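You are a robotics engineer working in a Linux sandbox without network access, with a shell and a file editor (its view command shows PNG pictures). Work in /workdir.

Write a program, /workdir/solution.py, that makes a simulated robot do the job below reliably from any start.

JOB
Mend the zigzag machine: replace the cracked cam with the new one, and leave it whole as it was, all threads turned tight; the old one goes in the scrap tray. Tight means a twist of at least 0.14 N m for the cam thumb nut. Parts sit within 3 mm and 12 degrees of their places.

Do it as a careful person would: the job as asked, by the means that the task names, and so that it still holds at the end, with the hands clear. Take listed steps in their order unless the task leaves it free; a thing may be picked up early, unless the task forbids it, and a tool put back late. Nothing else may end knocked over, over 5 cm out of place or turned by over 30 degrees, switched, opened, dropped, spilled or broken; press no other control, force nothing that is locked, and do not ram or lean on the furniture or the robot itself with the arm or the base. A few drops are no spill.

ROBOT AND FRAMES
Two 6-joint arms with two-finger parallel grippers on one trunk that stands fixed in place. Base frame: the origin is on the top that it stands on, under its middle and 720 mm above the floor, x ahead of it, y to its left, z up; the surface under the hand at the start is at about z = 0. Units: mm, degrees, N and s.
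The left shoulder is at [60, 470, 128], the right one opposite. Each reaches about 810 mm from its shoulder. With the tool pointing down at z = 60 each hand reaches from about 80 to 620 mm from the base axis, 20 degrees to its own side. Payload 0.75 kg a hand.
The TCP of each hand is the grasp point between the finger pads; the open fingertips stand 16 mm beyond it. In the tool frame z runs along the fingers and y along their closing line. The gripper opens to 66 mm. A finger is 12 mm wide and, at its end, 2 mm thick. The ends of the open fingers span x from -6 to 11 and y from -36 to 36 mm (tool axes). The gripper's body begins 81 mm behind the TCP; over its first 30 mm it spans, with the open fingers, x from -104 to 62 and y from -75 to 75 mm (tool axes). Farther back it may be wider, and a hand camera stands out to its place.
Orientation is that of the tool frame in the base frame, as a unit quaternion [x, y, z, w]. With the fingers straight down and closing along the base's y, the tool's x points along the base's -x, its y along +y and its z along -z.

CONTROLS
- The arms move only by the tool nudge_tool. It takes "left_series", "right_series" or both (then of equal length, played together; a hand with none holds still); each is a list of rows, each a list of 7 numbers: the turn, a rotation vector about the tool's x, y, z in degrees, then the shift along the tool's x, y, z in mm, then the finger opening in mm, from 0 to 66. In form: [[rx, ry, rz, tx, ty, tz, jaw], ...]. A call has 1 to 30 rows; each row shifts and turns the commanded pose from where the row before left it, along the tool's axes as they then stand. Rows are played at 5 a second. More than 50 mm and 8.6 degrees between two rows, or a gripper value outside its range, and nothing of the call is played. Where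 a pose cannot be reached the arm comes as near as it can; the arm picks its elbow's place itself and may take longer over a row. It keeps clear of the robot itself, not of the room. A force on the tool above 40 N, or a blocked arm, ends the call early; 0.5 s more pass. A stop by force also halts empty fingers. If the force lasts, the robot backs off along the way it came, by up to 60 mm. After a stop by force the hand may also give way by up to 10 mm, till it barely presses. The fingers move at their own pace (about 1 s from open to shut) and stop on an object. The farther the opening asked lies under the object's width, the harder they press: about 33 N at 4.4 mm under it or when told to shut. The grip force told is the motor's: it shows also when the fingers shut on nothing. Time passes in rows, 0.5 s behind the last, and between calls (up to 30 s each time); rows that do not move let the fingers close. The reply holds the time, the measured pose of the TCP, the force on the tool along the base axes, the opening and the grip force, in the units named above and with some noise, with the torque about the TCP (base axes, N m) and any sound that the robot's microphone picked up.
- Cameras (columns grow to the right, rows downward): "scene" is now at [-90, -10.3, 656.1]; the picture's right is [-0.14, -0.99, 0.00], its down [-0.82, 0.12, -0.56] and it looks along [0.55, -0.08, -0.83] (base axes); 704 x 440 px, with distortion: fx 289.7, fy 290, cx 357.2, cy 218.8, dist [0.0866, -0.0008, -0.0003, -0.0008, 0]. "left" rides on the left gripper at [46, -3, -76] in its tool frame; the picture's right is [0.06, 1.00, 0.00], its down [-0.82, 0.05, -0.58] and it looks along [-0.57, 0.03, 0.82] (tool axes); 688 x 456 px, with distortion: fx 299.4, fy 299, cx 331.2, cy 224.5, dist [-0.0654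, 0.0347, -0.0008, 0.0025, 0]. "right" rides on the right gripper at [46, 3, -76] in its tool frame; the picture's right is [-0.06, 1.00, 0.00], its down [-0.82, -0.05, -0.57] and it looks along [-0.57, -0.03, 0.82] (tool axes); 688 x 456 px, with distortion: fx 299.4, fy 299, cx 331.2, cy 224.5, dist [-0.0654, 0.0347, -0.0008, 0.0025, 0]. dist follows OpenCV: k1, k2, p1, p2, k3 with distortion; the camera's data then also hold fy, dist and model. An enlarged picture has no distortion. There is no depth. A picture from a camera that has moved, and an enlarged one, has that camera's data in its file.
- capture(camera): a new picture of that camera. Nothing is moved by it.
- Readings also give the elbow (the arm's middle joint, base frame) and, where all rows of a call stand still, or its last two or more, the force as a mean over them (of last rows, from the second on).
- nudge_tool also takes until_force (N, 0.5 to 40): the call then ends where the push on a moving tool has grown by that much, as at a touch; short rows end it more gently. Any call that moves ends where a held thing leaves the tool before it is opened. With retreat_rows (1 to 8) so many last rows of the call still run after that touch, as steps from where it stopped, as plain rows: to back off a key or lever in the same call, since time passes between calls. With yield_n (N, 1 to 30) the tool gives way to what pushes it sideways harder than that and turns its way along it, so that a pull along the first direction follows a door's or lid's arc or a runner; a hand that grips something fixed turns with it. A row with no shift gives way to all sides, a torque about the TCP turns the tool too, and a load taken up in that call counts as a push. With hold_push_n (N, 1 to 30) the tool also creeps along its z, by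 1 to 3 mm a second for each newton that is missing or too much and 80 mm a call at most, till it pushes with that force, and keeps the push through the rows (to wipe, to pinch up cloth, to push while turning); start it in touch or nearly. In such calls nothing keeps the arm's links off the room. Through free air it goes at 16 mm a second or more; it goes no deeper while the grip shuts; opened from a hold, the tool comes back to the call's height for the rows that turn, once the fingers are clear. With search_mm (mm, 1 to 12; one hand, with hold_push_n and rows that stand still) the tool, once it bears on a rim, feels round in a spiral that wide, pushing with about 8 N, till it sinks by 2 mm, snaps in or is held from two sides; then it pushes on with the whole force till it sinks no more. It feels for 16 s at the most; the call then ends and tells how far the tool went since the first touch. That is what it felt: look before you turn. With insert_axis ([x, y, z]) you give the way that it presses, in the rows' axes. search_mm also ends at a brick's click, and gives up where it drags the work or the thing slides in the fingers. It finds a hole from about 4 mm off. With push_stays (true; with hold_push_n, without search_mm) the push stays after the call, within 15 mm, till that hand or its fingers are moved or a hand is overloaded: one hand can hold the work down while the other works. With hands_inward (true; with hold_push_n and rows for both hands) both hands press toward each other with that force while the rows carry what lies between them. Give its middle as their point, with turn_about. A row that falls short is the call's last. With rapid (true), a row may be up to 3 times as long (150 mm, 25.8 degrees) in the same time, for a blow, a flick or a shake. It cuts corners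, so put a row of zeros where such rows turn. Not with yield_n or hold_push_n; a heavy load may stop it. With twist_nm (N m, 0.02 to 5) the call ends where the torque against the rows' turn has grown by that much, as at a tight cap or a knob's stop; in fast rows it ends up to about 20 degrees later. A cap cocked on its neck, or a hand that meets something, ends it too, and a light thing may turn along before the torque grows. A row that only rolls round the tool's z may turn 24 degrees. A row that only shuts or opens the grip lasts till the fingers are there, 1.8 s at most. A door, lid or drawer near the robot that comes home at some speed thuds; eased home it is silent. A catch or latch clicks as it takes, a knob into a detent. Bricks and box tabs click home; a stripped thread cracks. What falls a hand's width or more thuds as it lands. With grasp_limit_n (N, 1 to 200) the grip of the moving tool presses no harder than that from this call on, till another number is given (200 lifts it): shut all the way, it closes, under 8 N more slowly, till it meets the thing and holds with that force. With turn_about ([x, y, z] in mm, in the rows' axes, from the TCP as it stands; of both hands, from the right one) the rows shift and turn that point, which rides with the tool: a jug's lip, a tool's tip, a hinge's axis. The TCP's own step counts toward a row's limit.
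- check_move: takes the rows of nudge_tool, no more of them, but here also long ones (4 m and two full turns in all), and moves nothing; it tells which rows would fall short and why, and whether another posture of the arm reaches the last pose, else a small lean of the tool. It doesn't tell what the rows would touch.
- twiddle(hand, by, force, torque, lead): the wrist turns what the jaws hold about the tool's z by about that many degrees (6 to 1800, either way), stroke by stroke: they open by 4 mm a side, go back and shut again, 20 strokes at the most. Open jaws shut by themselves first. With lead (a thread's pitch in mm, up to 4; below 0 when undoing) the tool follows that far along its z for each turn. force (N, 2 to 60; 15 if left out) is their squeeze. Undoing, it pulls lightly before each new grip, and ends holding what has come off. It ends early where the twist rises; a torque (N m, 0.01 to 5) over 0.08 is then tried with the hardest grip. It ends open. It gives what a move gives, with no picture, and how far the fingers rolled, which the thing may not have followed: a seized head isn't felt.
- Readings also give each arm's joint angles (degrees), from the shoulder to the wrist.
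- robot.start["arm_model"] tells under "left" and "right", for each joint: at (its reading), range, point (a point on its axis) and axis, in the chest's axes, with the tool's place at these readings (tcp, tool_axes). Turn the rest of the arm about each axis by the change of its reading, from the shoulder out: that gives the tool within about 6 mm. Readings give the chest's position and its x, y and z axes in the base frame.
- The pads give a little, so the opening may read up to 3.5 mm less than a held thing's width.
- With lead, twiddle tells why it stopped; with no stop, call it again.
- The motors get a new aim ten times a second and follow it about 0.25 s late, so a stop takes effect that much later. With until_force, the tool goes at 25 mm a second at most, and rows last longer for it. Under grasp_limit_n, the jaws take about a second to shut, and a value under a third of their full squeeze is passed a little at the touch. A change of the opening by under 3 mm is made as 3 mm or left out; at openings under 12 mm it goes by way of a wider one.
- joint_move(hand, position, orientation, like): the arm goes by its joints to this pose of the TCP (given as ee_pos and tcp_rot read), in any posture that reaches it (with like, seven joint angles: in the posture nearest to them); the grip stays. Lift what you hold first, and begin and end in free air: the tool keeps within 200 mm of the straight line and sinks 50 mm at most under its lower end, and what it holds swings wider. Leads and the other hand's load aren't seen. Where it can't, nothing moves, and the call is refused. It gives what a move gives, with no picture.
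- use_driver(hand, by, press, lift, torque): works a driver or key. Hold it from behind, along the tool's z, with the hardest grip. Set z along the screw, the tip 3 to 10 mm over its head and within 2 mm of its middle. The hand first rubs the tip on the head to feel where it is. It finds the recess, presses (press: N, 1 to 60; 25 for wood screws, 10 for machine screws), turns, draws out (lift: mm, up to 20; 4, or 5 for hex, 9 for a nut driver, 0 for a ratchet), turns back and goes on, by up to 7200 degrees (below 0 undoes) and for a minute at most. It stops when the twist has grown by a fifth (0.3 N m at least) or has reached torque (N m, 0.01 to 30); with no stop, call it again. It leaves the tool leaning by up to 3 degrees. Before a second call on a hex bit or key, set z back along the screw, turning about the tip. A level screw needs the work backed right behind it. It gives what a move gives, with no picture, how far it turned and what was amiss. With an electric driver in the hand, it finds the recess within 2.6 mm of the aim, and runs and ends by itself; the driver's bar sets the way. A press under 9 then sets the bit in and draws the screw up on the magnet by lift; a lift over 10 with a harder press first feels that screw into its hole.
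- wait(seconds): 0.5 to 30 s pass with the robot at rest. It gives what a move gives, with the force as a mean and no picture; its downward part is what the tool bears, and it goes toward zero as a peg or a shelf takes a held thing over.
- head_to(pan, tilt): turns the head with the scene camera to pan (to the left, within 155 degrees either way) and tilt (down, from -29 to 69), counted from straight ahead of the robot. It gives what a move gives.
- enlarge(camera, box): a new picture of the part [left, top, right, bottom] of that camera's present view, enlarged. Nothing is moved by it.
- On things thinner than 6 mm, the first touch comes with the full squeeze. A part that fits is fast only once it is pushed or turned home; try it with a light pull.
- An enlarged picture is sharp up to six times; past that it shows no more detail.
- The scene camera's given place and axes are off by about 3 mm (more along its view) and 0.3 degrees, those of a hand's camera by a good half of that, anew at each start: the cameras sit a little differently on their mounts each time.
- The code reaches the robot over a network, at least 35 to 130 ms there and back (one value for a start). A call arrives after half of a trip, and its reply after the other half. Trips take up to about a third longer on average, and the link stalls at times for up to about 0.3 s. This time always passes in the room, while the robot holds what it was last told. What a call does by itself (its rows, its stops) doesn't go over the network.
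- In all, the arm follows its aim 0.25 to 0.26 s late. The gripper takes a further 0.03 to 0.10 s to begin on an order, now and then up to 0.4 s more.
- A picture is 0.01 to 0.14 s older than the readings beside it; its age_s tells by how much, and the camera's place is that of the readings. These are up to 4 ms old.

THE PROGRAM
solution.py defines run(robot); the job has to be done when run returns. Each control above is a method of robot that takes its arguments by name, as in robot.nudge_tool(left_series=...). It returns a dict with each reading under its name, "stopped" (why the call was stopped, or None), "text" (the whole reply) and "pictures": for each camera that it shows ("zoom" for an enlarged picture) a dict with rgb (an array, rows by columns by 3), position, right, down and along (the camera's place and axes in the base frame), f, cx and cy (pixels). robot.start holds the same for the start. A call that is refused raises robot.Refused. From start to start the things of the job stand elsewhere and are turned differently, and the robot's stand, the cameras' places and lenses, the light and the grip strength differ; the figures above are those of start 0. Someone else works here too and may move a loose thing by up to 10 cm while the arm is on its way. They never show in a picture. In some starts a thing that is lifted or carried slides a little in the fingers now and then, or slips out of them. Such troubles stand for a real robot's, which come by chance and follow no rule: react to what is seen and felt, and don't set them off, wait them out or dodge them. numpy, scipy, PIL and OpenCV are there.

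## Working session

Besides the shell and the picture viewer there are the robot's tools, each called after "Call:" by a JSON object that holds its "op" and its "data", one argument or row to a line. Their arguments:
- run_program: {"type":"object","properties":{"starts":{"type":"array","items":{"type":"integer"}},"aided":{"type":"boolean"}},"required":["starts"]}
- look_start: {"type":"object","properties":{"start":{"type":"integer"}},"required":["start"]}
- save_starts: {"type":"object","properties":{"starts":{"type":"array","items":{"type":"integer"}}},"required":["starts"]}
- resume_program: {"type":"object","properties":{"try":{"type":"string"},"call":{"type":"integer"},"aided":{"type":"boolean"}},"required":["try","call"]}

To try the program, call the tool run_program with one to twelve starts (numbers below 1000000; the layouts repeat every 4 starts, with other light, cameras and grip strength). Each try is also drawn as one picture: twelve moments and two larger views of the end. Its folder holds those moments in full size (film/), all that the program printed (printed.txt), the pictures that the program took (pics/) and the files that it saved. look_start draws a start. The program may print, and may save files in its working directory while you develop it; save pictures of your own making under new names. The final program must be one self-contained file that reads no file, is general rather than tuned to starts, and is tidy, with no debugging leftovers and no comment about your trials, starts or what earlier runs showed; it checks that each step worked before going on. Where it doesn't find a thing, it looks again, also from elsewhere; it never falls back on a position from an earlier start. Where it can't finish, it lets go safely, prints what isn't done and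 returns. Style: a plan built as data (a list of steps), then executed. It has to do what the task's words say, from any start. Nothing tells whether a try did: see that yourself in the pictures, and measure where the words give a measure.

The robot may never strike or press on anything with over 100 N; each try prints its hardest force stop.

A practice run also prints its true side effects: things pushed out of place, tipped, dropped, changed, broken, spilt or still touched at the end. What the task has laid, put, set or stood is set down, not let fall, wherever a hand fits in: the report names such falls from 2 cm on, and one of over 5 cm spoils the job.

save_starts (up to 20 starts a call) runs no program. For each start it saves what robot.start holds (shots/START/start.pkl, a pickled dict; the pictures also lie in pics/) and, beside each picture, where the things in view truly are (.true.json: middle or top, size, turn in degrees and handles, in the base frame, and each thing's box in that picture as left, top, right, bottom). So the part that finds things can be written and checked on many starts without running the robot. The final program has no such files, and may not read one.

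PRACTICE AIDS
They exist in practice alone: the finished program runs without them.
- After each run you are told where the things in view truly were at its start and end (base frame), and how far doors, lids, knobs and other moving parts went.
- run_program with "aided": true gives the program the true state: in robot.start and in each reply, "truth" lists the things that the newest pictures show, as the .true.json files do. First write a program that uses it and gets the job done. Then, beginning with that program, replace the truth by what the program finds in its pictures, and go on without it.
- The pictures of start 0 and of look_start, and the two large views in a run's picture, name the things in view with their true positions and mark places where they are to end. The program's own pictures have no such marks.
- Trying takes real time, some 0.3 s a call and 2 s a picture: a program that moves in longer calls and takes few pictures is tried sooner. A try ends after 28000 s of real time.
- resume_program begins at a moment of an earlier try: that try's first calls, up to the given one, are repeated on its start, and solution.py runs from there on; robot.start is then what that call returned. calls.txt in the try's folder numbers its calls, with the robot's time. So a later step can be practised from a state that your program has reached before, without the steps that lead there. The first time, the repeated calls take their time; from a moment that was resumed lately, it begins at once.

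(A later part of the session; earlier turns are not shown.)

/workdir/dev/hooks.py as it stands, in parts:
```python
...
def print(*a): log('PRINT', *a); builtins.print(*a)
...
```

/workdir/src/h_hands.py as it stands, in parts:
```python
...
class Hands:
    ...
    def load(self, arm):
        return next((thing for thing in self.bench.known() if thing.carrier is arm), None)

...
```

```bash
cd /workdir; awk '/^\[2[89][0-9]\]|^\[3[0-4][0-9]\]/' runs/022_start5/log.txt | cut -c1-220
```

```text
[280]   l glide t=389 tips [199.2  -2.7 252. ] miss [ 0.5 -2.3 -7.3] [ 1.1  0.1 -0.1] q [77 22 52 -7 96 28] F [1.9, -13.9, 7.3] jaw 24.3/32.7
[281]   l trim t=390 tips [199.7   0.2 257.3] miss [ 1.1  0.6 -2. ] [ 1.2 -0.   0.1] q [77 22 52 -7 97 29] F [-1.3, 10.8, -7.0] jaw 24.3/33.2
[282]   l trim t=391 tips [200.   -2.6 258. ] miss [ 1.3 -2.2 -1.3] [ 0.6 -0.1  0.1] q [77 22 51 -7 97 29] F [-0.7, 2.2, -2.7] jaw 24.3/33.2
[283]   l trim t=392 tips [198.   -1.2 257.5] miss [-0.7 -0.8 -1.8] [0.9 0.5 0.1] q [77 22 51 -6 97 29] F [-1.6, 3.2, -2.5] jaw 24.3/33.2
[284]   see#126 new cam by left: ok  sup 0.98 n 46 sh [0.95 1.   1.  ] step [-0.   0.   0.   0.2  0.1  0. ] m2 0.1 -> [196.5   0.4 249.1] yaw -0.1 tilt 1.5 TRUE [194.0, 3.0, 256.0] yaw 0.0 tilt 2 z [247.0, 265.0]
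[285]   see#127 machine by left: ok  sup 0.96 n 27 sh [1.   0.75 1.  ] step [ 0.  -0.1 -0.1  0.   0.   0. ] m2 0.1 -> [198.6   1.2  -0.2] yaw -0.1 tilt 0.1 
[286]   l glide t=394 tips [199.   -2.1 245.6] miss [ 0.4 -1.7 -9.2] [ 0.8  0.1 -0. ] q [77 21 55 -7 94 29] F [3.4, -14.2, 6.8] jaw 24.3/33.4
[287]   l trim t=395 tips [199.7  -0.5 249.2] miss [ 1.   0.  -5.6] [ 1.  -0.1  0.2] q [77 21 55 -7 95 29] F [-2.0, 4.9, -5.1] jaw 24.3/32.9
[288]   l trim t=396 tips [199.4  -0.2 253.8] miss [ 0.7  0.3 -1. ] [ 0.8 -0.1  0.2] q [77 21 54 -7 95 29] F [-2.3, 9.5, -5.9] jaw 24.3/33.2
[289]   l trim t=398 tips [199.2  -0.3 253.9] miss [ 0.6  0.2 -0.9] [0.8 0.  0.2] q [77 21 54 -7 95 29] F [-1.5, 9.2, -6.0] jaw 24.3/33.2
[290]   l trim t=399 tips [199.3  -2.5 254. ] miss [ 0.6 -2.  -0.8] [ 0.3 -0.   0. ] q [77 21 54 -7 95 29] F [2.2, -5.5, 2.7] jaw 24.3/32.7
[291]   l trim t=400 tips [198.4   0.1 254.8] miss [-0.3  0.6 -0. ] [0.8 0.1 0.1] q [77 21 54 -7 96 29] F [-1.2, 1.3, -0.6] jaw 24.3/33.2
[292]   l trim t=401 tips [198.9  -1.4 254. ] miss [ 0.3 -0.9 -0.8] [0.6 0.1 0.1] q [77 21 54 -7 95 29] F [-0.5, 1.0, 0.5] jaw 24.3/33.4
[293]   l trim t=402 tips [198.4   1.  254.3] miss [-0.3  1.4 -0.5] [1.1 0.1 0.1] q [77 21 54 -7 96 29] F [-2.1, 9.5, -6.6] jaw 24.3/32.9
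[294]   l trim t=404 tips [198.5  -1.  254.4] miss [-0.1 -0.5 -0.4] [0.6 0.1 0.1] q [77 21 54 -7 95 29] F [-0.1, 0.2, 0.4] jaw 24.3/33.1
[295]   l glide t=405 tips [199.1  -2.1 242.1] miss [ 0.4 -1.6 -1.2] [ 0.2  0.  -0.3] q [77 20 58 -7 92 29] F [2.4, -11.7, 7.6] jaw 24.3/32.9
[295] PRESS new cam to 242.8 depth 8 -> -9.2 TRUE [195.0, 3.0, 240.0] yaw 0.0 tilt 1 z [231.0, 249.0]
[296]   see#128 new cam by left: ok  sup 0.98 n 46 sh [1.   0.94 1.  ] step [-0.1  0.   0.   0.3  0.3 -0.1] m2 0.3 -> [197.7  -0.5 233.4] yaw -0.4 tilt 0.6 TRUE [195.0, 3.0, 240.0] yaw 0.0 tilt 1 z [231.0, 249.0]
[297]   see#129 machine by left: ok  sup 0.91 n 27 sh [0.82 0.75 1.  ] step [ 0.1 -0.2  0.3 -0.   0.   0. ] m2 0.0 -> [198.6   1.2  -0.2] yaw -0.1 tilt 0.1 
[298]   l glide t=407 tips [199.5  -2.2 241.8] miss [-0.  -1.8 -1.5] [-0.2 -0.  -0.2] q [77 20 59 -7 91 29] F [1.8, -12.2, 8.8] jaw 24.3/33.3
[299]   l trim t=408 tips [199.5  -0.6 241.6] miss [-0.  -0.1 -1.7] [ 0.3  0.  -0.1] q [77 20 58 -7 91 29] F [-1.2, 7.8, -5.4] jaw 24.3/33.1
[300]   l glide t=410 tips [199.7  -1.5 241.8] miss [ 0.2 -1.1 10. ] [-1.2 -0.4 -0. ] q [77 18 61 -7 89 29] F [1.1, -7.0, 13.6] jaw 24.3/33.2
[300] PRESS new cam to 231.3 depth 8 -> 2.0 TRUE [196.0, 3.0, 240.0] yaw 0.0 tilt 1 z [232.0, 248.0]
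[301]   see#130 new cam by left: ok  sup 0.98 n 46 sh [1.   0.94 1.  ] step [-0.  0.  0.  0.  0. -0.] m2 0.0 -> [198.4  -0.2 233.2] yaw -0.1 tilt 1.1 TRUE [196.0, 3.0, 240.0] yaw 0.0 tilt 1 z [232.0, 248.0]
[302]   see#131 machine by left: ok  sup 0.98 n 28 sh [0.9 1.  1. ] step [-0.2 -0.1 -0.1 -0.   0.   0. ] m2 0.1 -> [198.6   1.2  -0.2] yaw -0.1 tilt 0.1 
[303]   l glide t=412 tips [199.9  -1.5 241.7] miss [ 0.4 -1.1 -1.6] [-0.1  0.2  0. ] q [77 20 59 -7 91 29] F [-2.2, 11.3, -3.3] jaw 24.3/34.0
[304]   l trim t=413 tips [199.7  -1.2 241.7] miss [ 0.2 -0.7 -1.6] [0.2 0.2 0.1] q [77 20 58 -7 91 29] F [-0.4, 1.4, -1.9] jaw 24.3/33.0
[305]   l trim t=414 tips [199.5  -0.5 242.8] miss [ 0.  -0.1 -0.5] [0.2 0.3 0.1] q [77 20 58 -7 92 29] F [-1.0, 1.6, -2.5] jaw 24.3/33.0
[306]   l glide t=416 tips [199.6  -1.4 242. ] miss [ 0.1 -0.9 10.2] [-1.7 -0.2 -0.2] q [77 18 61 -7 88 29] F [2.0, -9.0, 12.7] jaw 24.3/33.4
[306] PRESS new cam to 231.3 depth 8 -> 2.1 TRUE [195.0, 3.0, 240.0] yaw 0.0 tilt 1 z [232.0, 249.0]
[307]   see#132 new cam by left: ok  sup 0.94 n 44 sh [0.91 0.94 1.  ] step [-0.   0.   0.   0.1  0.1 -0. ] m2 0.0 -> [198.5  -0.4 233.4] yaw -0.3 tilt 1.5 TRUE [195.0, 3.0, 240.0] yaw 0.0 tilt 1 z [232.0, 249.0]
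[308]   see#133 machine by left: ok  sup 0.98 n 28 sh [0.9 1.  1. ] step [ 0.2 -0.3  0.1 -0.  -0.   0. ] m2 0.1 -> [198.6   1.2  -0.2] yaw -0.1 tilt 0.1 
[309]   l glide t=417 tips [199.3   0.1 239.7] miss [-0.2  0.6 -3.6] [0.7 0.  0.2] q [77 20 59 -7 91 29] F [-2.7, 12.0, -5.8] jaw 24.3/32.8
[310]   l trim t=418 tips [199.2   0.1 239.7] miss [-0.3  0.6 -3.6] [ 0.8  0.2 -0.1] q [77 20 59 -7 91 29] F [-1.5, 5.5, -4.6] jaw 24.3/33.2
[311]   l trim t=420 tips [199.6   0.1 239.9] miss [ 0.1  0.6 -3.4] [0.6 0.2 0.2] q [77 20 59 -7 91 29] F [-0.9, 3.1, -3.9] jaw 24.3/33.0
[312]   l trim t=421 tips [199.7  -0.  240.1] miss [ 0.1  0.4 -3.2] [ 0.5  0.2 -0.1] q [77 20 59 -7 91 29] F [-0.6, 1.2, -1.3] jaw 24.3/33.1
[313]   l trim t=422 tips [200.   -0.8 241.2] miss [ 0.5 -0.3 -2.1] [ 0.4  0.1 -0.1] q [77 20 59 -7 91 29] F [0.9, -4.1, 1.8] jaw 24.3/33.0
[314]   l trim t=423 tips [200.   -0.9 241.4] miss [ 0.4 -0.5 -1.9] [0.1 0.3 0.3] q [77 20 59 -7 91 29] F [0.0, -0.4, -1.4] jaw 24.3/33.2
[315]   l trim t=424 tips [199.4  -0.7 244. ] miss [-0.1 -0.2  0.7] [ 0.   0.3 -0. ] q [77 20 58 -7 91 29] F [-1.6, 6.7, -6.1] jaw 24.3/33.5
[316]   l glide t=426 tips [199.6  -2.1 241.6] miss [ 0.1 -1.6  9.8] [-1.2 -0.4 -0.2] q [77 18 61 -7 89 29] F [1.2, -8.1, 12.5] jaw 24.3/33.3
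[316] PRESS new cam to 231.3 depth 8 -> 1.8 TRUE [195.0, 3.0, 240.0] yaw 0.0 tilt 1 z [232.0, 248.0]
[317]   see#134 new cam by left: ok  sup 0.98 n 46 sh [0.95 1.   1.  ] step [-0.   0.  -0.   0.1  0.1 -0. ] m2 0.0 -> [198.5  -0.7 233.2] yaw -0.3 tilt 1.1 TRUE [195.0, 3.0, 240.0] yaw 0.0 tilt 1 z [232.0, 248.0]
[318]   see#135 machine by left: ok  sup 0.97 n 26 sh [0.9 1.  1. ] step [ 0.1  0.1 -0.1  0.  -0.   0. ] m2 0.0 -> [198.6   1.2  -0.2] yaw -0.1 tilt 0.1 
[319]   l glide t=428 tips [199.5  -1.9 241.6] miss [-0.8 -1.4 -1.7] [-0.1 -0.1 -0.2] q [77 19 59 -7 90 29] F [-2.9, 11.6, -6.1] jaw 24.3/32.8
[320]   l trim t=429 tips [199.9  -1.6 242.1] miss [-0.3 -1.1 -1.1] [-0.  -0.2 -0.1] q [77 19 59 -7 91 29] F [1.6, -4.5, 1.3] jaw 24.3/33.2
[321]   l trim t=430 tips [200.1  -1.5 242.3] miss [-0.1 -1.  -0.9] [-0.  -0.2 -0.1] q [77 19 59 -7 91 29] F [0.3, -4.5, 0.9] jaw 24.3/33.5
[322]   l trim t=432 tips [200.1  -1.6 242.4] miss [-0.1 -1.1 -0.8] [-0.1 -0.3 -0.1] q [77 19 59 -7 91 29] F [1.2, -6.9, 2.0] jaw 24.3/33.0
[323]   l trim t=433 tips [199.9  -0.3 243.3] miss [-0.4  0.1  0. ] [ 0.1 -0.2  0. ] q [77 19 59 -7 91 29] F [-1.0, 3.9, -3.1] jaw 24.3/33.0
[324]   l glide t=435 tips [199.9  -1.2 241.9] miss [-0.4 -0.7 10.1] [-1.4 -0.4 -0.1] q [77 18 61 -7 88 29] F [1.8, -7.1, 12.1] jaw 24.3/33.0
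[324] PRESS new cam to 231.3 depth 8 -> 2.0 TRUE [196.0, 3.0, 240.0] yaw 0.0 tilt 1 z [232.0, 248.0]
[325]   see#136 new cam by left: ok  sup 0.92 n 43 sh [0.91 0.88 1.  ] step [-0.   0.   0.   0.   0.1 -0.1] m2 0.0 -> [198.7   0.2 233.3] yaw -0.2 tilt 1.1 TRUE [196.0, 3.0, 240.0] yaw 0.0 tilt 1 z [232.0, 248.0]
[326]   see#137 machine by left: ok  sup 0.98 n 28 sh [0.9 1.  1. ] step [-0.   0.   0.1 -0.   0.  -0. ] m2 0.0 -> [198.6   1.2  -0.2] yaw -0.1 tilt 0.1 
[327]   l glide t=436 tips [199.5  -0.2 241.1] miss [ 0.6  0.3 -2.2] [ 0.  -0.   0.1] q [77 19 60 -7 90 29] F [-2.5, 11.6, -6.2] jaw 24.3/32.9
[328]   l trim t=437 tips [199.2  -2.2 243. ] miss [ 0.3 -1.7 -0.3] [-0.4  0.  -0.1] q [77 19 59 -7 90 29] F [1.0, -8.2, 2.9] jaw 24.3/33.0
[329]   l trim t=438 tips [199.7   0.4 242.4] miss [ 0.8  0.9 -0.9] [ 0.2 -0.1  0.1] q [77 19 59 -7 91 29] F [-0.8, 6.2, -4.4] jaw 24.3/33.8
[330]   l trim t=440 tips [199.2  -0.7 243.7] miss [ 0.3 -0.2  0.4] [-0.1 -0.1  0.1] q [77 19 59 -7 91 29] F [-1.9, 7.9, -4.3] jaw 24.3/33.4
[331]   l glide t=442 tips [199.4  -1.7 241.5] miss [ 0.6 -1.2  9.7] [-2.1 -0.5 -0.2] q [77 17 62 -7 87 30] F [2.4, -9.9, 11.9] jaw 24.3/33.3
[331] PRESS new cam to 231.3 depth 8 -> 1.7 TRUE [195.0, 3.0, 240.0] yaw 0.0 tilt 1 z [232.0, 249.0]
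[332]   see#138 new cam by left: ok  sup 0.94 n 44 sh [0.91 0.94 1.  ] step [-0.  -0.   0.   0.   0.1  0. ] m2 0.0 -> [198.1  -0.8 233.3] yaw -0.2 tilt 1.8 TRUE [195.0, 3.0, 240.0] yaw 0.0 tilt 1 z [232.0, 249.0]
[333]   see#139 machine by left: ok  sup 0.97 n 26 sh [0.9 1.  1. ] step [-0.1 -0.3 -0.  -0.   0.   0. ] m2 0.1 -> [198.6   1.2  -0.2] yaw -0.1 tilt 0.1 
[334]   l glide t=443 tips [198.8   0.2 240.9] miss [-0.8 -0.  -2.4] [ 0.1  0.1 -0. ] q [77 19 60 -7 90 29] F [-3.4, 12.9, -6.9] jaw 24.3/33.1
[335]   l trim t=444 tips [199.6  -1.3 242.7] miss [ 0.1 -1.6 -0.6] [-0.4 -0.3 -0.1] q [77 19 60 -7 90 29] F [2.5, -11.2, 5.0] jaw 24.3/32.9
[336]   l trim t=446 tips [199.4  -0.9 242.4] miss [-0.2 -1.2 -0.9] [-0.4 -0.2 -0.1] q [77 19 60 -7 90 29] F [3.6, -9.3, 4.7] jaw 24.3/33.2
[337]   l trim t=447 tips [199.3  -0.8 242.3] miss [-0.3 -1.1 -1. ] [-0.4 -0.2 -0.1] q [77 19 60 -7 90 29] F [0.8, -7.7, 2.5] jaw 24.3/32.7
[338]   l trim t=448 tips [199.3  -0.  242.4] miss [-0.2 -0.3 -0.9] [-0.1 -0.  -0. ] q [77 19 60 -7 90 29] F [1.1, -1.8, -0.9] jaw 24.3/32.8
[339]   l glide t=450 tips [199.    0.  226.8] miss [-0.5 -0.2 -5. ] [ 0.5  0.1 -0.3] q [77 19 63 -7 88 29] F [2.4, -12.7, 4.7] jaw 24.3/32.9
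[339] PRESS new cam to 231.3 depth 8 -> -13.0 TRUE [195.0, 5.0, 225.0] yaw 0.0 tilt 1 z [217.0, 234.0]
[340]   l glide t=452 tips [199.2   0.2 210.8] miss [-0.4  0.6  6.5] [-0.8 -0.1  0. ] q [77 17 68 -7 83 30] F [1.4, -8.0, 9.2] jaw 24.3/32.8
[340] PRESS new cam to 200.8 depth 5 -> 1.5 TRUE [195.0, 5.0, 209.0] yaw 0.0 tilt 0 z [201.0, 217.0]
[341]   see#140 new cam by left: ok  sup 0.94 n 28 sh [0.94 0.67 1.  ] step [ 0.  -0.   0.  -0.1 -0.   0. ] m2 0.0 -> [197.8   1.4 202.5] yaw -0.1 tilt 0.8 TRUE [195.0, 5.0, 209.0] yaw 0.0 tilt 0 z [201.0, 217.0]
[342]   l glide t=454 tips [199.2   0.4 210.8] miss [ 0.4  0.2 -0.1] [-0.1 -0.   0.1] q [77 17 69 -7 83 30] F [0.5, -3.0, 2.2] jaw 24.3/33.0
[343]   l set_jaw t=455 tips [197.8   0.2 211. ] [37] {} -> 37.2 T [-0.14, 0.01, -0.01] q [77 17 69 -7 83 30] F [-0.3, -3.8, 1.5] jaw 37.2/0.1
[344]   l glide t=457 tips [197.4   1.3 241. ] miss [-0.4  1.1 -2.5] [0.3 0.1 0.3] q [77 18 61 -7 89 30] F [-2.2, 9.0, -5.8] jaw 37.6/0.1
[345]   l glide t=463 tips [298.2 469.9 307.8] miss [-2.   0.   0.4] [ 0.1 -0.3  0.2] q [  1 -20  92  -1 108  -2] F [-4.1, -0.8, -3.0] jaw 37.6/0.1
[347]   see#141 new cam by scene: ok  sup 0.93 n 39 sh [0.91 0.   1.  ] step [-0.8  0.1  1.1 -0.  -0.1 -0.6] m2 0.3 -> [197.    1.5 203.6] yaw -0.7 tilt 0.1 TRUE [195.0, 5.0, 209.0] yaw -1.0 tilt 0 z [201.0, 217.0]
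[347] PRINT fit the new cam: the new cam does not sit in its place
[347] === STEP 5 fit the new cam t 464.1 cpu 71
[348]   see#142 machine by scene: ok  sup 0.99 n 99 sh [0.98 1.   1.  ] step [-0.  0. -0. -0.  0. -0.] m2 0.2 -> [198.5   1.2  -0.2] yaw -0.1 tilt 0.1 
[349]   see#143 cover by scene: ok  sup 0.78 n 87 sh [0.8  0.65] step [ 0.1  0.5 -0.2 -0.   0.  -0. ] m2 0.4 -> [502.8 436.5  -0.7] yaw 29.9 tilt 0.1 TRUE [505.0, 427.0, 40.0] yaw 30.0 tilt 0 z [0.0, 80.0]
```

```bash
cd /workdir; python3 -c "
import cv2,numpy as np
ims=[cv2.imread(f'runs/022_start4/map{n:02d}.png') for n in (1,3,4)]
cv2.imwrite('/tmp/m.png',np.vstack([np.hstack(ims[:2]),np.hstack([ims[2],cv2.imread('runs/022_start5/map03.png')])]))
"; cat runs/022_start4/printed.txt | tail -5; cat mont.py | head -30; cat rv.py; cat refit.py
```

```text
screw the thumb nut on tight: the left arm was stopped: stopped in row 2 (left hand): the force on the tool passed its limit at 49 N (the readings are from after the stop); the commanded pose is now the measured one
the nut holds a twist of 0.22 N m
Done: the new cam is in, the machine is whole and the cracked cam lies in the tray.
import sys
from PIL import Image, ImageDraw
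def mont(files,out,cols=2,scale=1.0,label=True):
    ims=[Image.open(f).convert('RGB') for f in files]
    W=int(max(i.size[0] for i in ims)*scale);H=int(max(i.size[1] for i in ims)*scale)
    rows=(len(ims)+cols-1)//cols
    m=Image.new('RGB',(W*cols,H*rows))
    for i,im in enumerate(ims):
        im=im.resize((int(im.size[0]*scale),int(im.size[1]*scale)),Image.LANCZOS)
        if label: ImageDraw.Draw(im).text((3,3),'/'.join(files[i].split('/')[-3:]).replace('/pics',''),fill=(255,255,0))
        m.paste(im,((i%cols)*W,(i//cols)*H))
    m.save(out)
if __name__=='__main__':
    mont(sys.argv[4:],sys.argv[1],int(sys.argv[2]),float(sys.argv[3]))
from vt import *
def runfits(run):
    z=sorted(glob.glob(f'/workdir/runs/{run}/pics/*zoom.png')); F=pickle.load(open(f'/workdir/runs/{run}/fits.pkl','rb'))
    for f in F: f['file']=z[f['zoom']]
    return F
def view_of(f):
    v=View(load(f['file'])); v.hidden=np.unpackbits(f['hidden'])[:v.hidden.size].reshape(v.hidden.shape); return v
def rect(v,T,z,R=28,s=12,marks=()):
    a=(np.arange(2*R*s)+.5)/s-R; X,Y=np.meshgrid(a,-a)
    uv=v.pixels(transform(T,np.stack([X,Y,0*X+z],-1))).astype('f4'); im=cv2.remap(v.rgb,uv[...,0],uv[...,1],cv2.INTER_CUBIC)
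    im=np.clip(im*min(2.5,230/np.percentile(im,99)),0,255).astype('u1')
    for p in marks: cv2.circle(im,(int((p[0]+R)*s),int((R-p[1])*s)),1,(0,255,0),-1)
    return im
from rv import *
import sys,collections
SH={'cover':COVER,'machine':DECK,'nut':NUT,'scallop cam':SCALLOP_CAM,'cracked cam':CRACKED_CAM,'new cam':NEW_CAM,'tray':TRAY}
run=sys.argv[1]; F=runfits(run); R=collections.defaultdict(list)
for i,f in enumerate(F):
    if len(sys.argv)>2 and f['thing'] not in sys.argv[2:]: continue
    fit=fit_shape(view_of(f),SH[f['thing']],f['guess'],f['S']); R[f['thing'],f['camera']].append(f"{i}:{f['support']:.2f}>{fit.support:.2f}"+('' if gap(fit.pose,f['pose'])[0]<.7 else '!'))
for k,v in R.items(): print(k,*v)
```

View /tmp/m.png

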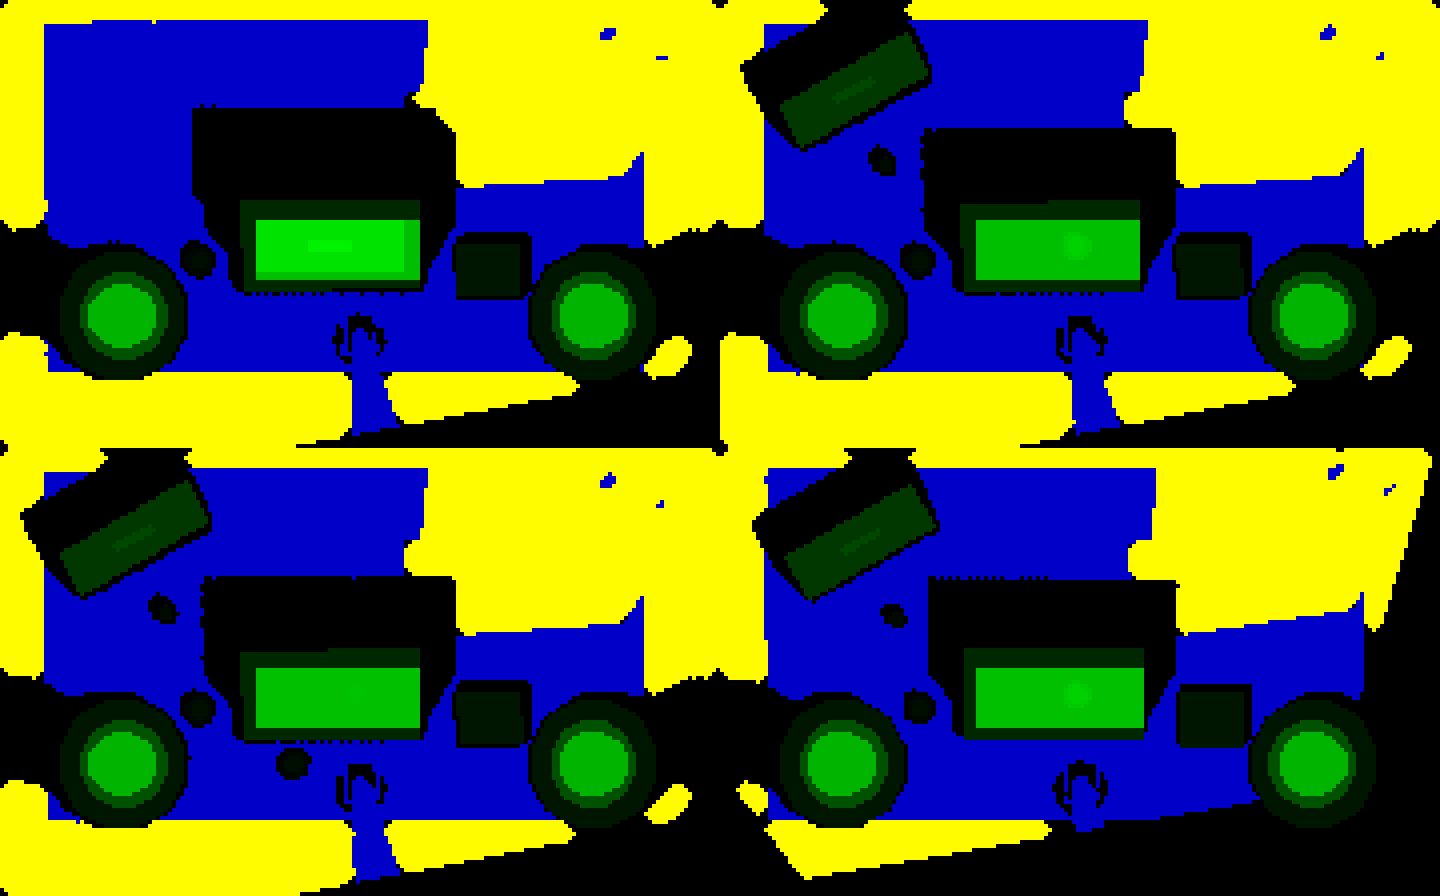

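```bash
cd /workdir; awk '/^\[14[4-9]\]|^\[15[0-9]\]|^\[16[0-2]\]/' runs/022_start5/log.txt | cut -c1-220; python3 - <<'E'
import pickle
C=pickle.load(open('runs/022_start5/calls.pkl','rb'))
for i in (147,148,149): print(i,C[i][0],len(C[i][1].get('left_series',[])),C[i][2]['text'])
E
```

```text
[144]   see#47 scallop cam by left: ok  sup 0.98 n 38 sh [1.  0.5 1. ] step [-0.1  0.2  0.4 -0.2 -0.  -0. ] m2 1.4 -> [199.2   1.1 217.5] yaw -0.2 tilt 0.4 TRUE [195.0, 5.0, 225.0] yaw 0.0 tilt 0 z [217.0, 233.0]
[145]   l set_jaw t=211 tips [202.5   2.6 224.7] [0] {} -> 24.3 T [0.01, 0.08, 0.09] q [ 69  29  47  11 105  85] F [2.2, -7.5, -0.2] jaw 24.3/33.1
[146]   see#48 scallop cam by left: ok  sup 0.98 n 34 sh [1.  0.5 1. ] step [-0.6  0.5 -0.  -0.2 -0.   2.1] m2 1.4 -> [198.8   1.4 217.6] yaw 1.8 tilt 0.6 TRUE [195.0, 5.0, 225.0] yaw 2.0 tilt 0 z [217.0, 233.0]
[147]   l glide t=214 tips [202.    3.9 261.3] miss [-0.8  1.6  2. ] [-0.2 -0.2 -0.2] q [ 69  33  32  12 115  87] F [-5.7, 14.6, -8.8] jaw 24.3/32.8
[149] NOTE nudge_tool {} | left hand out of reach, approached as far as the arm can: row 3 (row 3: the arm would meet the robot's body; short by 8.0 mm and 0.0 degrees)
[149]   l glide t=222 tips [ 57.6 125.4 116.9] miss [ 0.2  0.6 84.6] [-0.3  0.2  0.4] q [ 96   6 102  -7  82 -32] F [0.2, -0.7, 2.7] jaw 24.3/33.4
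[150]   l trim t=223 tips [ 53.3 120.8 131.2] miss [-4.1 -4.  98.9] [-3.1  1.8  0.3] q [ 96   4 101  -6  81 -32] F [-0.4, 1.2, -4.5] jaw 24.3/32.5
[151]   l trim t=224 tips [ 53.3 118.7 125.4] miss [-4.1 -6.2 93.2] [-5.3  2.1 -0.1] q [ 96   3 103  -6  78 -32] F [-2.0, -8.9, 0.3] jaw 24.3/33.2
[152]   l trim t=225 tips [ 54.8 130.7 114.2] miss [-2.6  5.9 81.9] [-4.4  2.1 -0.2] q [ 95   3 107  -6  76 -32] F [-1.5, -9.0, -0.3] jaw 24.3/33.2
[153]   see#49 scallop cam by left: ok  sup 0.95 n 46 sh [1.   0.81 1.  ] step [ 0.   0.  -0.  -0.  -0.   0.2] m2 0.0 -> [ 56.9 134.1 106.7] yaw -140.0 tilt 4.6 TRUE [56.0, 142.0, 114.0] yaw 220.0 tilt 4 z [104.0, 124.0]
[154]   l glide t=229 tips [ 59.1 142.1  68.9] miss [ 1.7 17.2 55.6] [ 2.7 -0.   0.3] q [ 96   9 109  -8  75 -31] F [0.6, 0.0, 2.5] jaw 24.3/33.3
[155]   l glide t=235 tips [ 59.7 142.5  57.5] miss [ 2.3 17.7 55.2] [ 2.9 -0.4  0.5] q [ 96  10 110  -8  73 -30] F [0.1, -3.8, 1.9] jaw 24.3/32.7
[155] PRESS scallop cam to 0.0 depth 5 -> 50.4 TRUE [61.0, 153.0, 58.0] yaw 221.0 tilt 3 z [48.0, 68.0]
[156]   l glide t=237 tips [ 60.8 157.5 109.2] miss [ 1.1 14.9 51.7] [ 3.5 -0.4  0.4] q [ 96   6 105  -8  85 -32] F [1.0, 0.3, -5.4] jaw 24.3/32.7
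[157] NOTE nudge_tool {} | heard: thud
[157]   l set_jaw t=238 tips [ 60.9 157.1 110. ] [37] {} -> 37.2 T [-0.02, 0.08, 0.1] q [ 96   6 105  -8  85 -32] F [-0.4, -1.5, -3.9] jaw 37.2/0.0
[158]   l glide t=239 tips [ 61.7 166.6 162.1] miss [ 0.8  9.4 52.1] [ 3.4 -0.5  0.2] q [ 96   4  98  -8  98 -33] F [0.3, 0.1, -5.4] jaw 37.2/0.0
[159]   see#50 scallop cam by left: ok  sup 1.00 n 61 sh [1. 1. 1.] step [-11.1 -13.5   0.7  -0.5   0.2   3.6] m2 12.2 -> [ 62.6 157.3   0.1] yaw -136.0 tilt 0.1 TRUE [63.0, 171.0, 8.0] yaw 224.0 tilt 0 z [0.0, 16.0]
[159] === SNAP 4 call 159
[159] === STEP 4 lay the cracked cam in the scrap tray t 239.2 cpu 24
[160] NOTE nudge_tool {} | left hand out of reach, approached as far as the arm can: row 5 (row 5: joint 5 at its end (1 is at the shoulder); short by 11.0 mm and 1.0 degrees)
[161]   l glide t=242 tips [ 64.5 161.6 295.3] miss [-235.7 -308.2  -12.1] [  21.1   17.3 -124.6] q [ 96   6  70 -10 126 -37] F [-0.3, -2.4, 2.1] jaw 37.2/0.1
147 nudge_tool 30 clock: 220.6
left_ee_pos: [51.0, 124.8, 199.6]
left_tcp_rot: [0.898, 0.428, 0.098, -0.036]
left_contact_force: [0.7, -1.4, 2.7]
left_torque: [0.07, 0.08, -0.09]
left_opening: 24.3
left_grasp_force: 33.0
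left_joint angles: [95.8, 3.6, 0.0, 91.9, -7.4, 94.0, -33.2]
left_elbow: [52.1, 392.1, 424.0]
right_ee_pos: [298.5, -469.4, 326.9]
right_tcp_rot: [-0.004, 1.0, 0.0, -0.003]
right_contact_force: [0.1, 0.0, 0.6]
right_torque: [0.02, 0.0, -0.01]
right_opening: 66.1
right_grasp_force: 0.0
right_joint angles: [0.2, -19.6, 0.0, 91.0, 0.0, 109.0, -0.3]
right_elbow: [14.9, -470.2, 431.0]
left joints allow a turn about the tool's z of: [140.0, -200.0]
chest position: [-0.2, 0.1, 128.1]
chest axes: [[1.0, 0.0, 0.0], [0.0, 1.0, 0.0], [0.0, 0.0, 1.0]]
head pan, tilt: [9.7, 58.1]
148 nudge_tool 8 clock: 221.8
left_ee_pos: [50.8, 124.8, 131.5]
left_tcp_rot: [0.898, 0.428, 0.098, -0.037]
left_contact_force: [0.2, -0.7, 2.7]
left_torque: [0.12, 0.1, -0.01]
left_opening: 24.3
left_grasp_force: 33.4
left_joint angles: [95.8, 6.3, 0.0, 101.8, -7.5, 81.6, -31.5]
left_elbow: [50.9, 379.1, 420.0]
left hand out of reach, approached as far as the arm can: row 3 (row 3: the arm would meet the robot's body; short by 8.0 mm and 0.0 degrees)
right_ee_pos: [298.5, -469.4, 326.9]
right_tcp_rot: [-0.004, 1.0, 0.0, -0.003]
right_contact_force: [-1.2, 0.4, 0.5]
right_torque: [0.02, -0.02, 0.02]
right_opening: 66.1
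right_grasp_force: 0.0
right_joint angles: [0.2, -19.6, 0.0, 91.0, 0.0, 109.0, -0.3]
right_elbow: [14.9, -470.2, 431.0]
left joints allow a turn about the tool's z of: [140.0, 0.0]
chest position: [-0.2, 0.1, 128.1]
chest axes: [[1.0, 0.0, 0.0], [0.0, 1.0, 0.0], [0.0, 0.0, 1.0]]
head pan, tilt: [9.7, 58.1]
149 nudge_tool 3 clock: 222.9
left_ee_pos: [46.9, 121.1, 145.9]
left_tcp_rot: [0.9, 0.429, 0.075, -0.021]
left_contact_force: [-0.4, 1.2, -4.5]
left_mean force: [-0.79, -0.26, -4.59]
left_torque: [-0.11, -0.09, 0.03]
left_opening: 24.3
left_grasp_force: 32.5
left_joint angles: [95.6, 4.3, 0.0, 101.0, -6.2, 81.3, -32.1]
left_elbow: [51.9, 387.9, 422.9]
right_ee_pos: [298.5, -469.4, 326.9]
right_tcp_rot: [-0.004, 1.0, 0.0, -0.003]
right_contact_force: [-0.3, 1.0, 0.1]
right_mean force: [-0.2, 0.33, -0.23]
right_torque: [-0.01, 0.03, 0.01]
right_opening: 66.1
right_grasp_force: 0.1
right_joint angles: [0.2, -19.6, 0.0, 91.0, 0.0, 109.0, -0.3]
right_elbow: [14.9, -470.2, 431.0]
left joints allow a turn about the tool's z of: [140.0, -200.0]
chest position: [-0.2, 0.1, 128.1]
chest axes: [[1.0, 0.0, 0.0], [0.0, 1.0, 0.0], [0.0, 0.0, 1.0]]
head pan, tilt: [9.7, 58.1]
```

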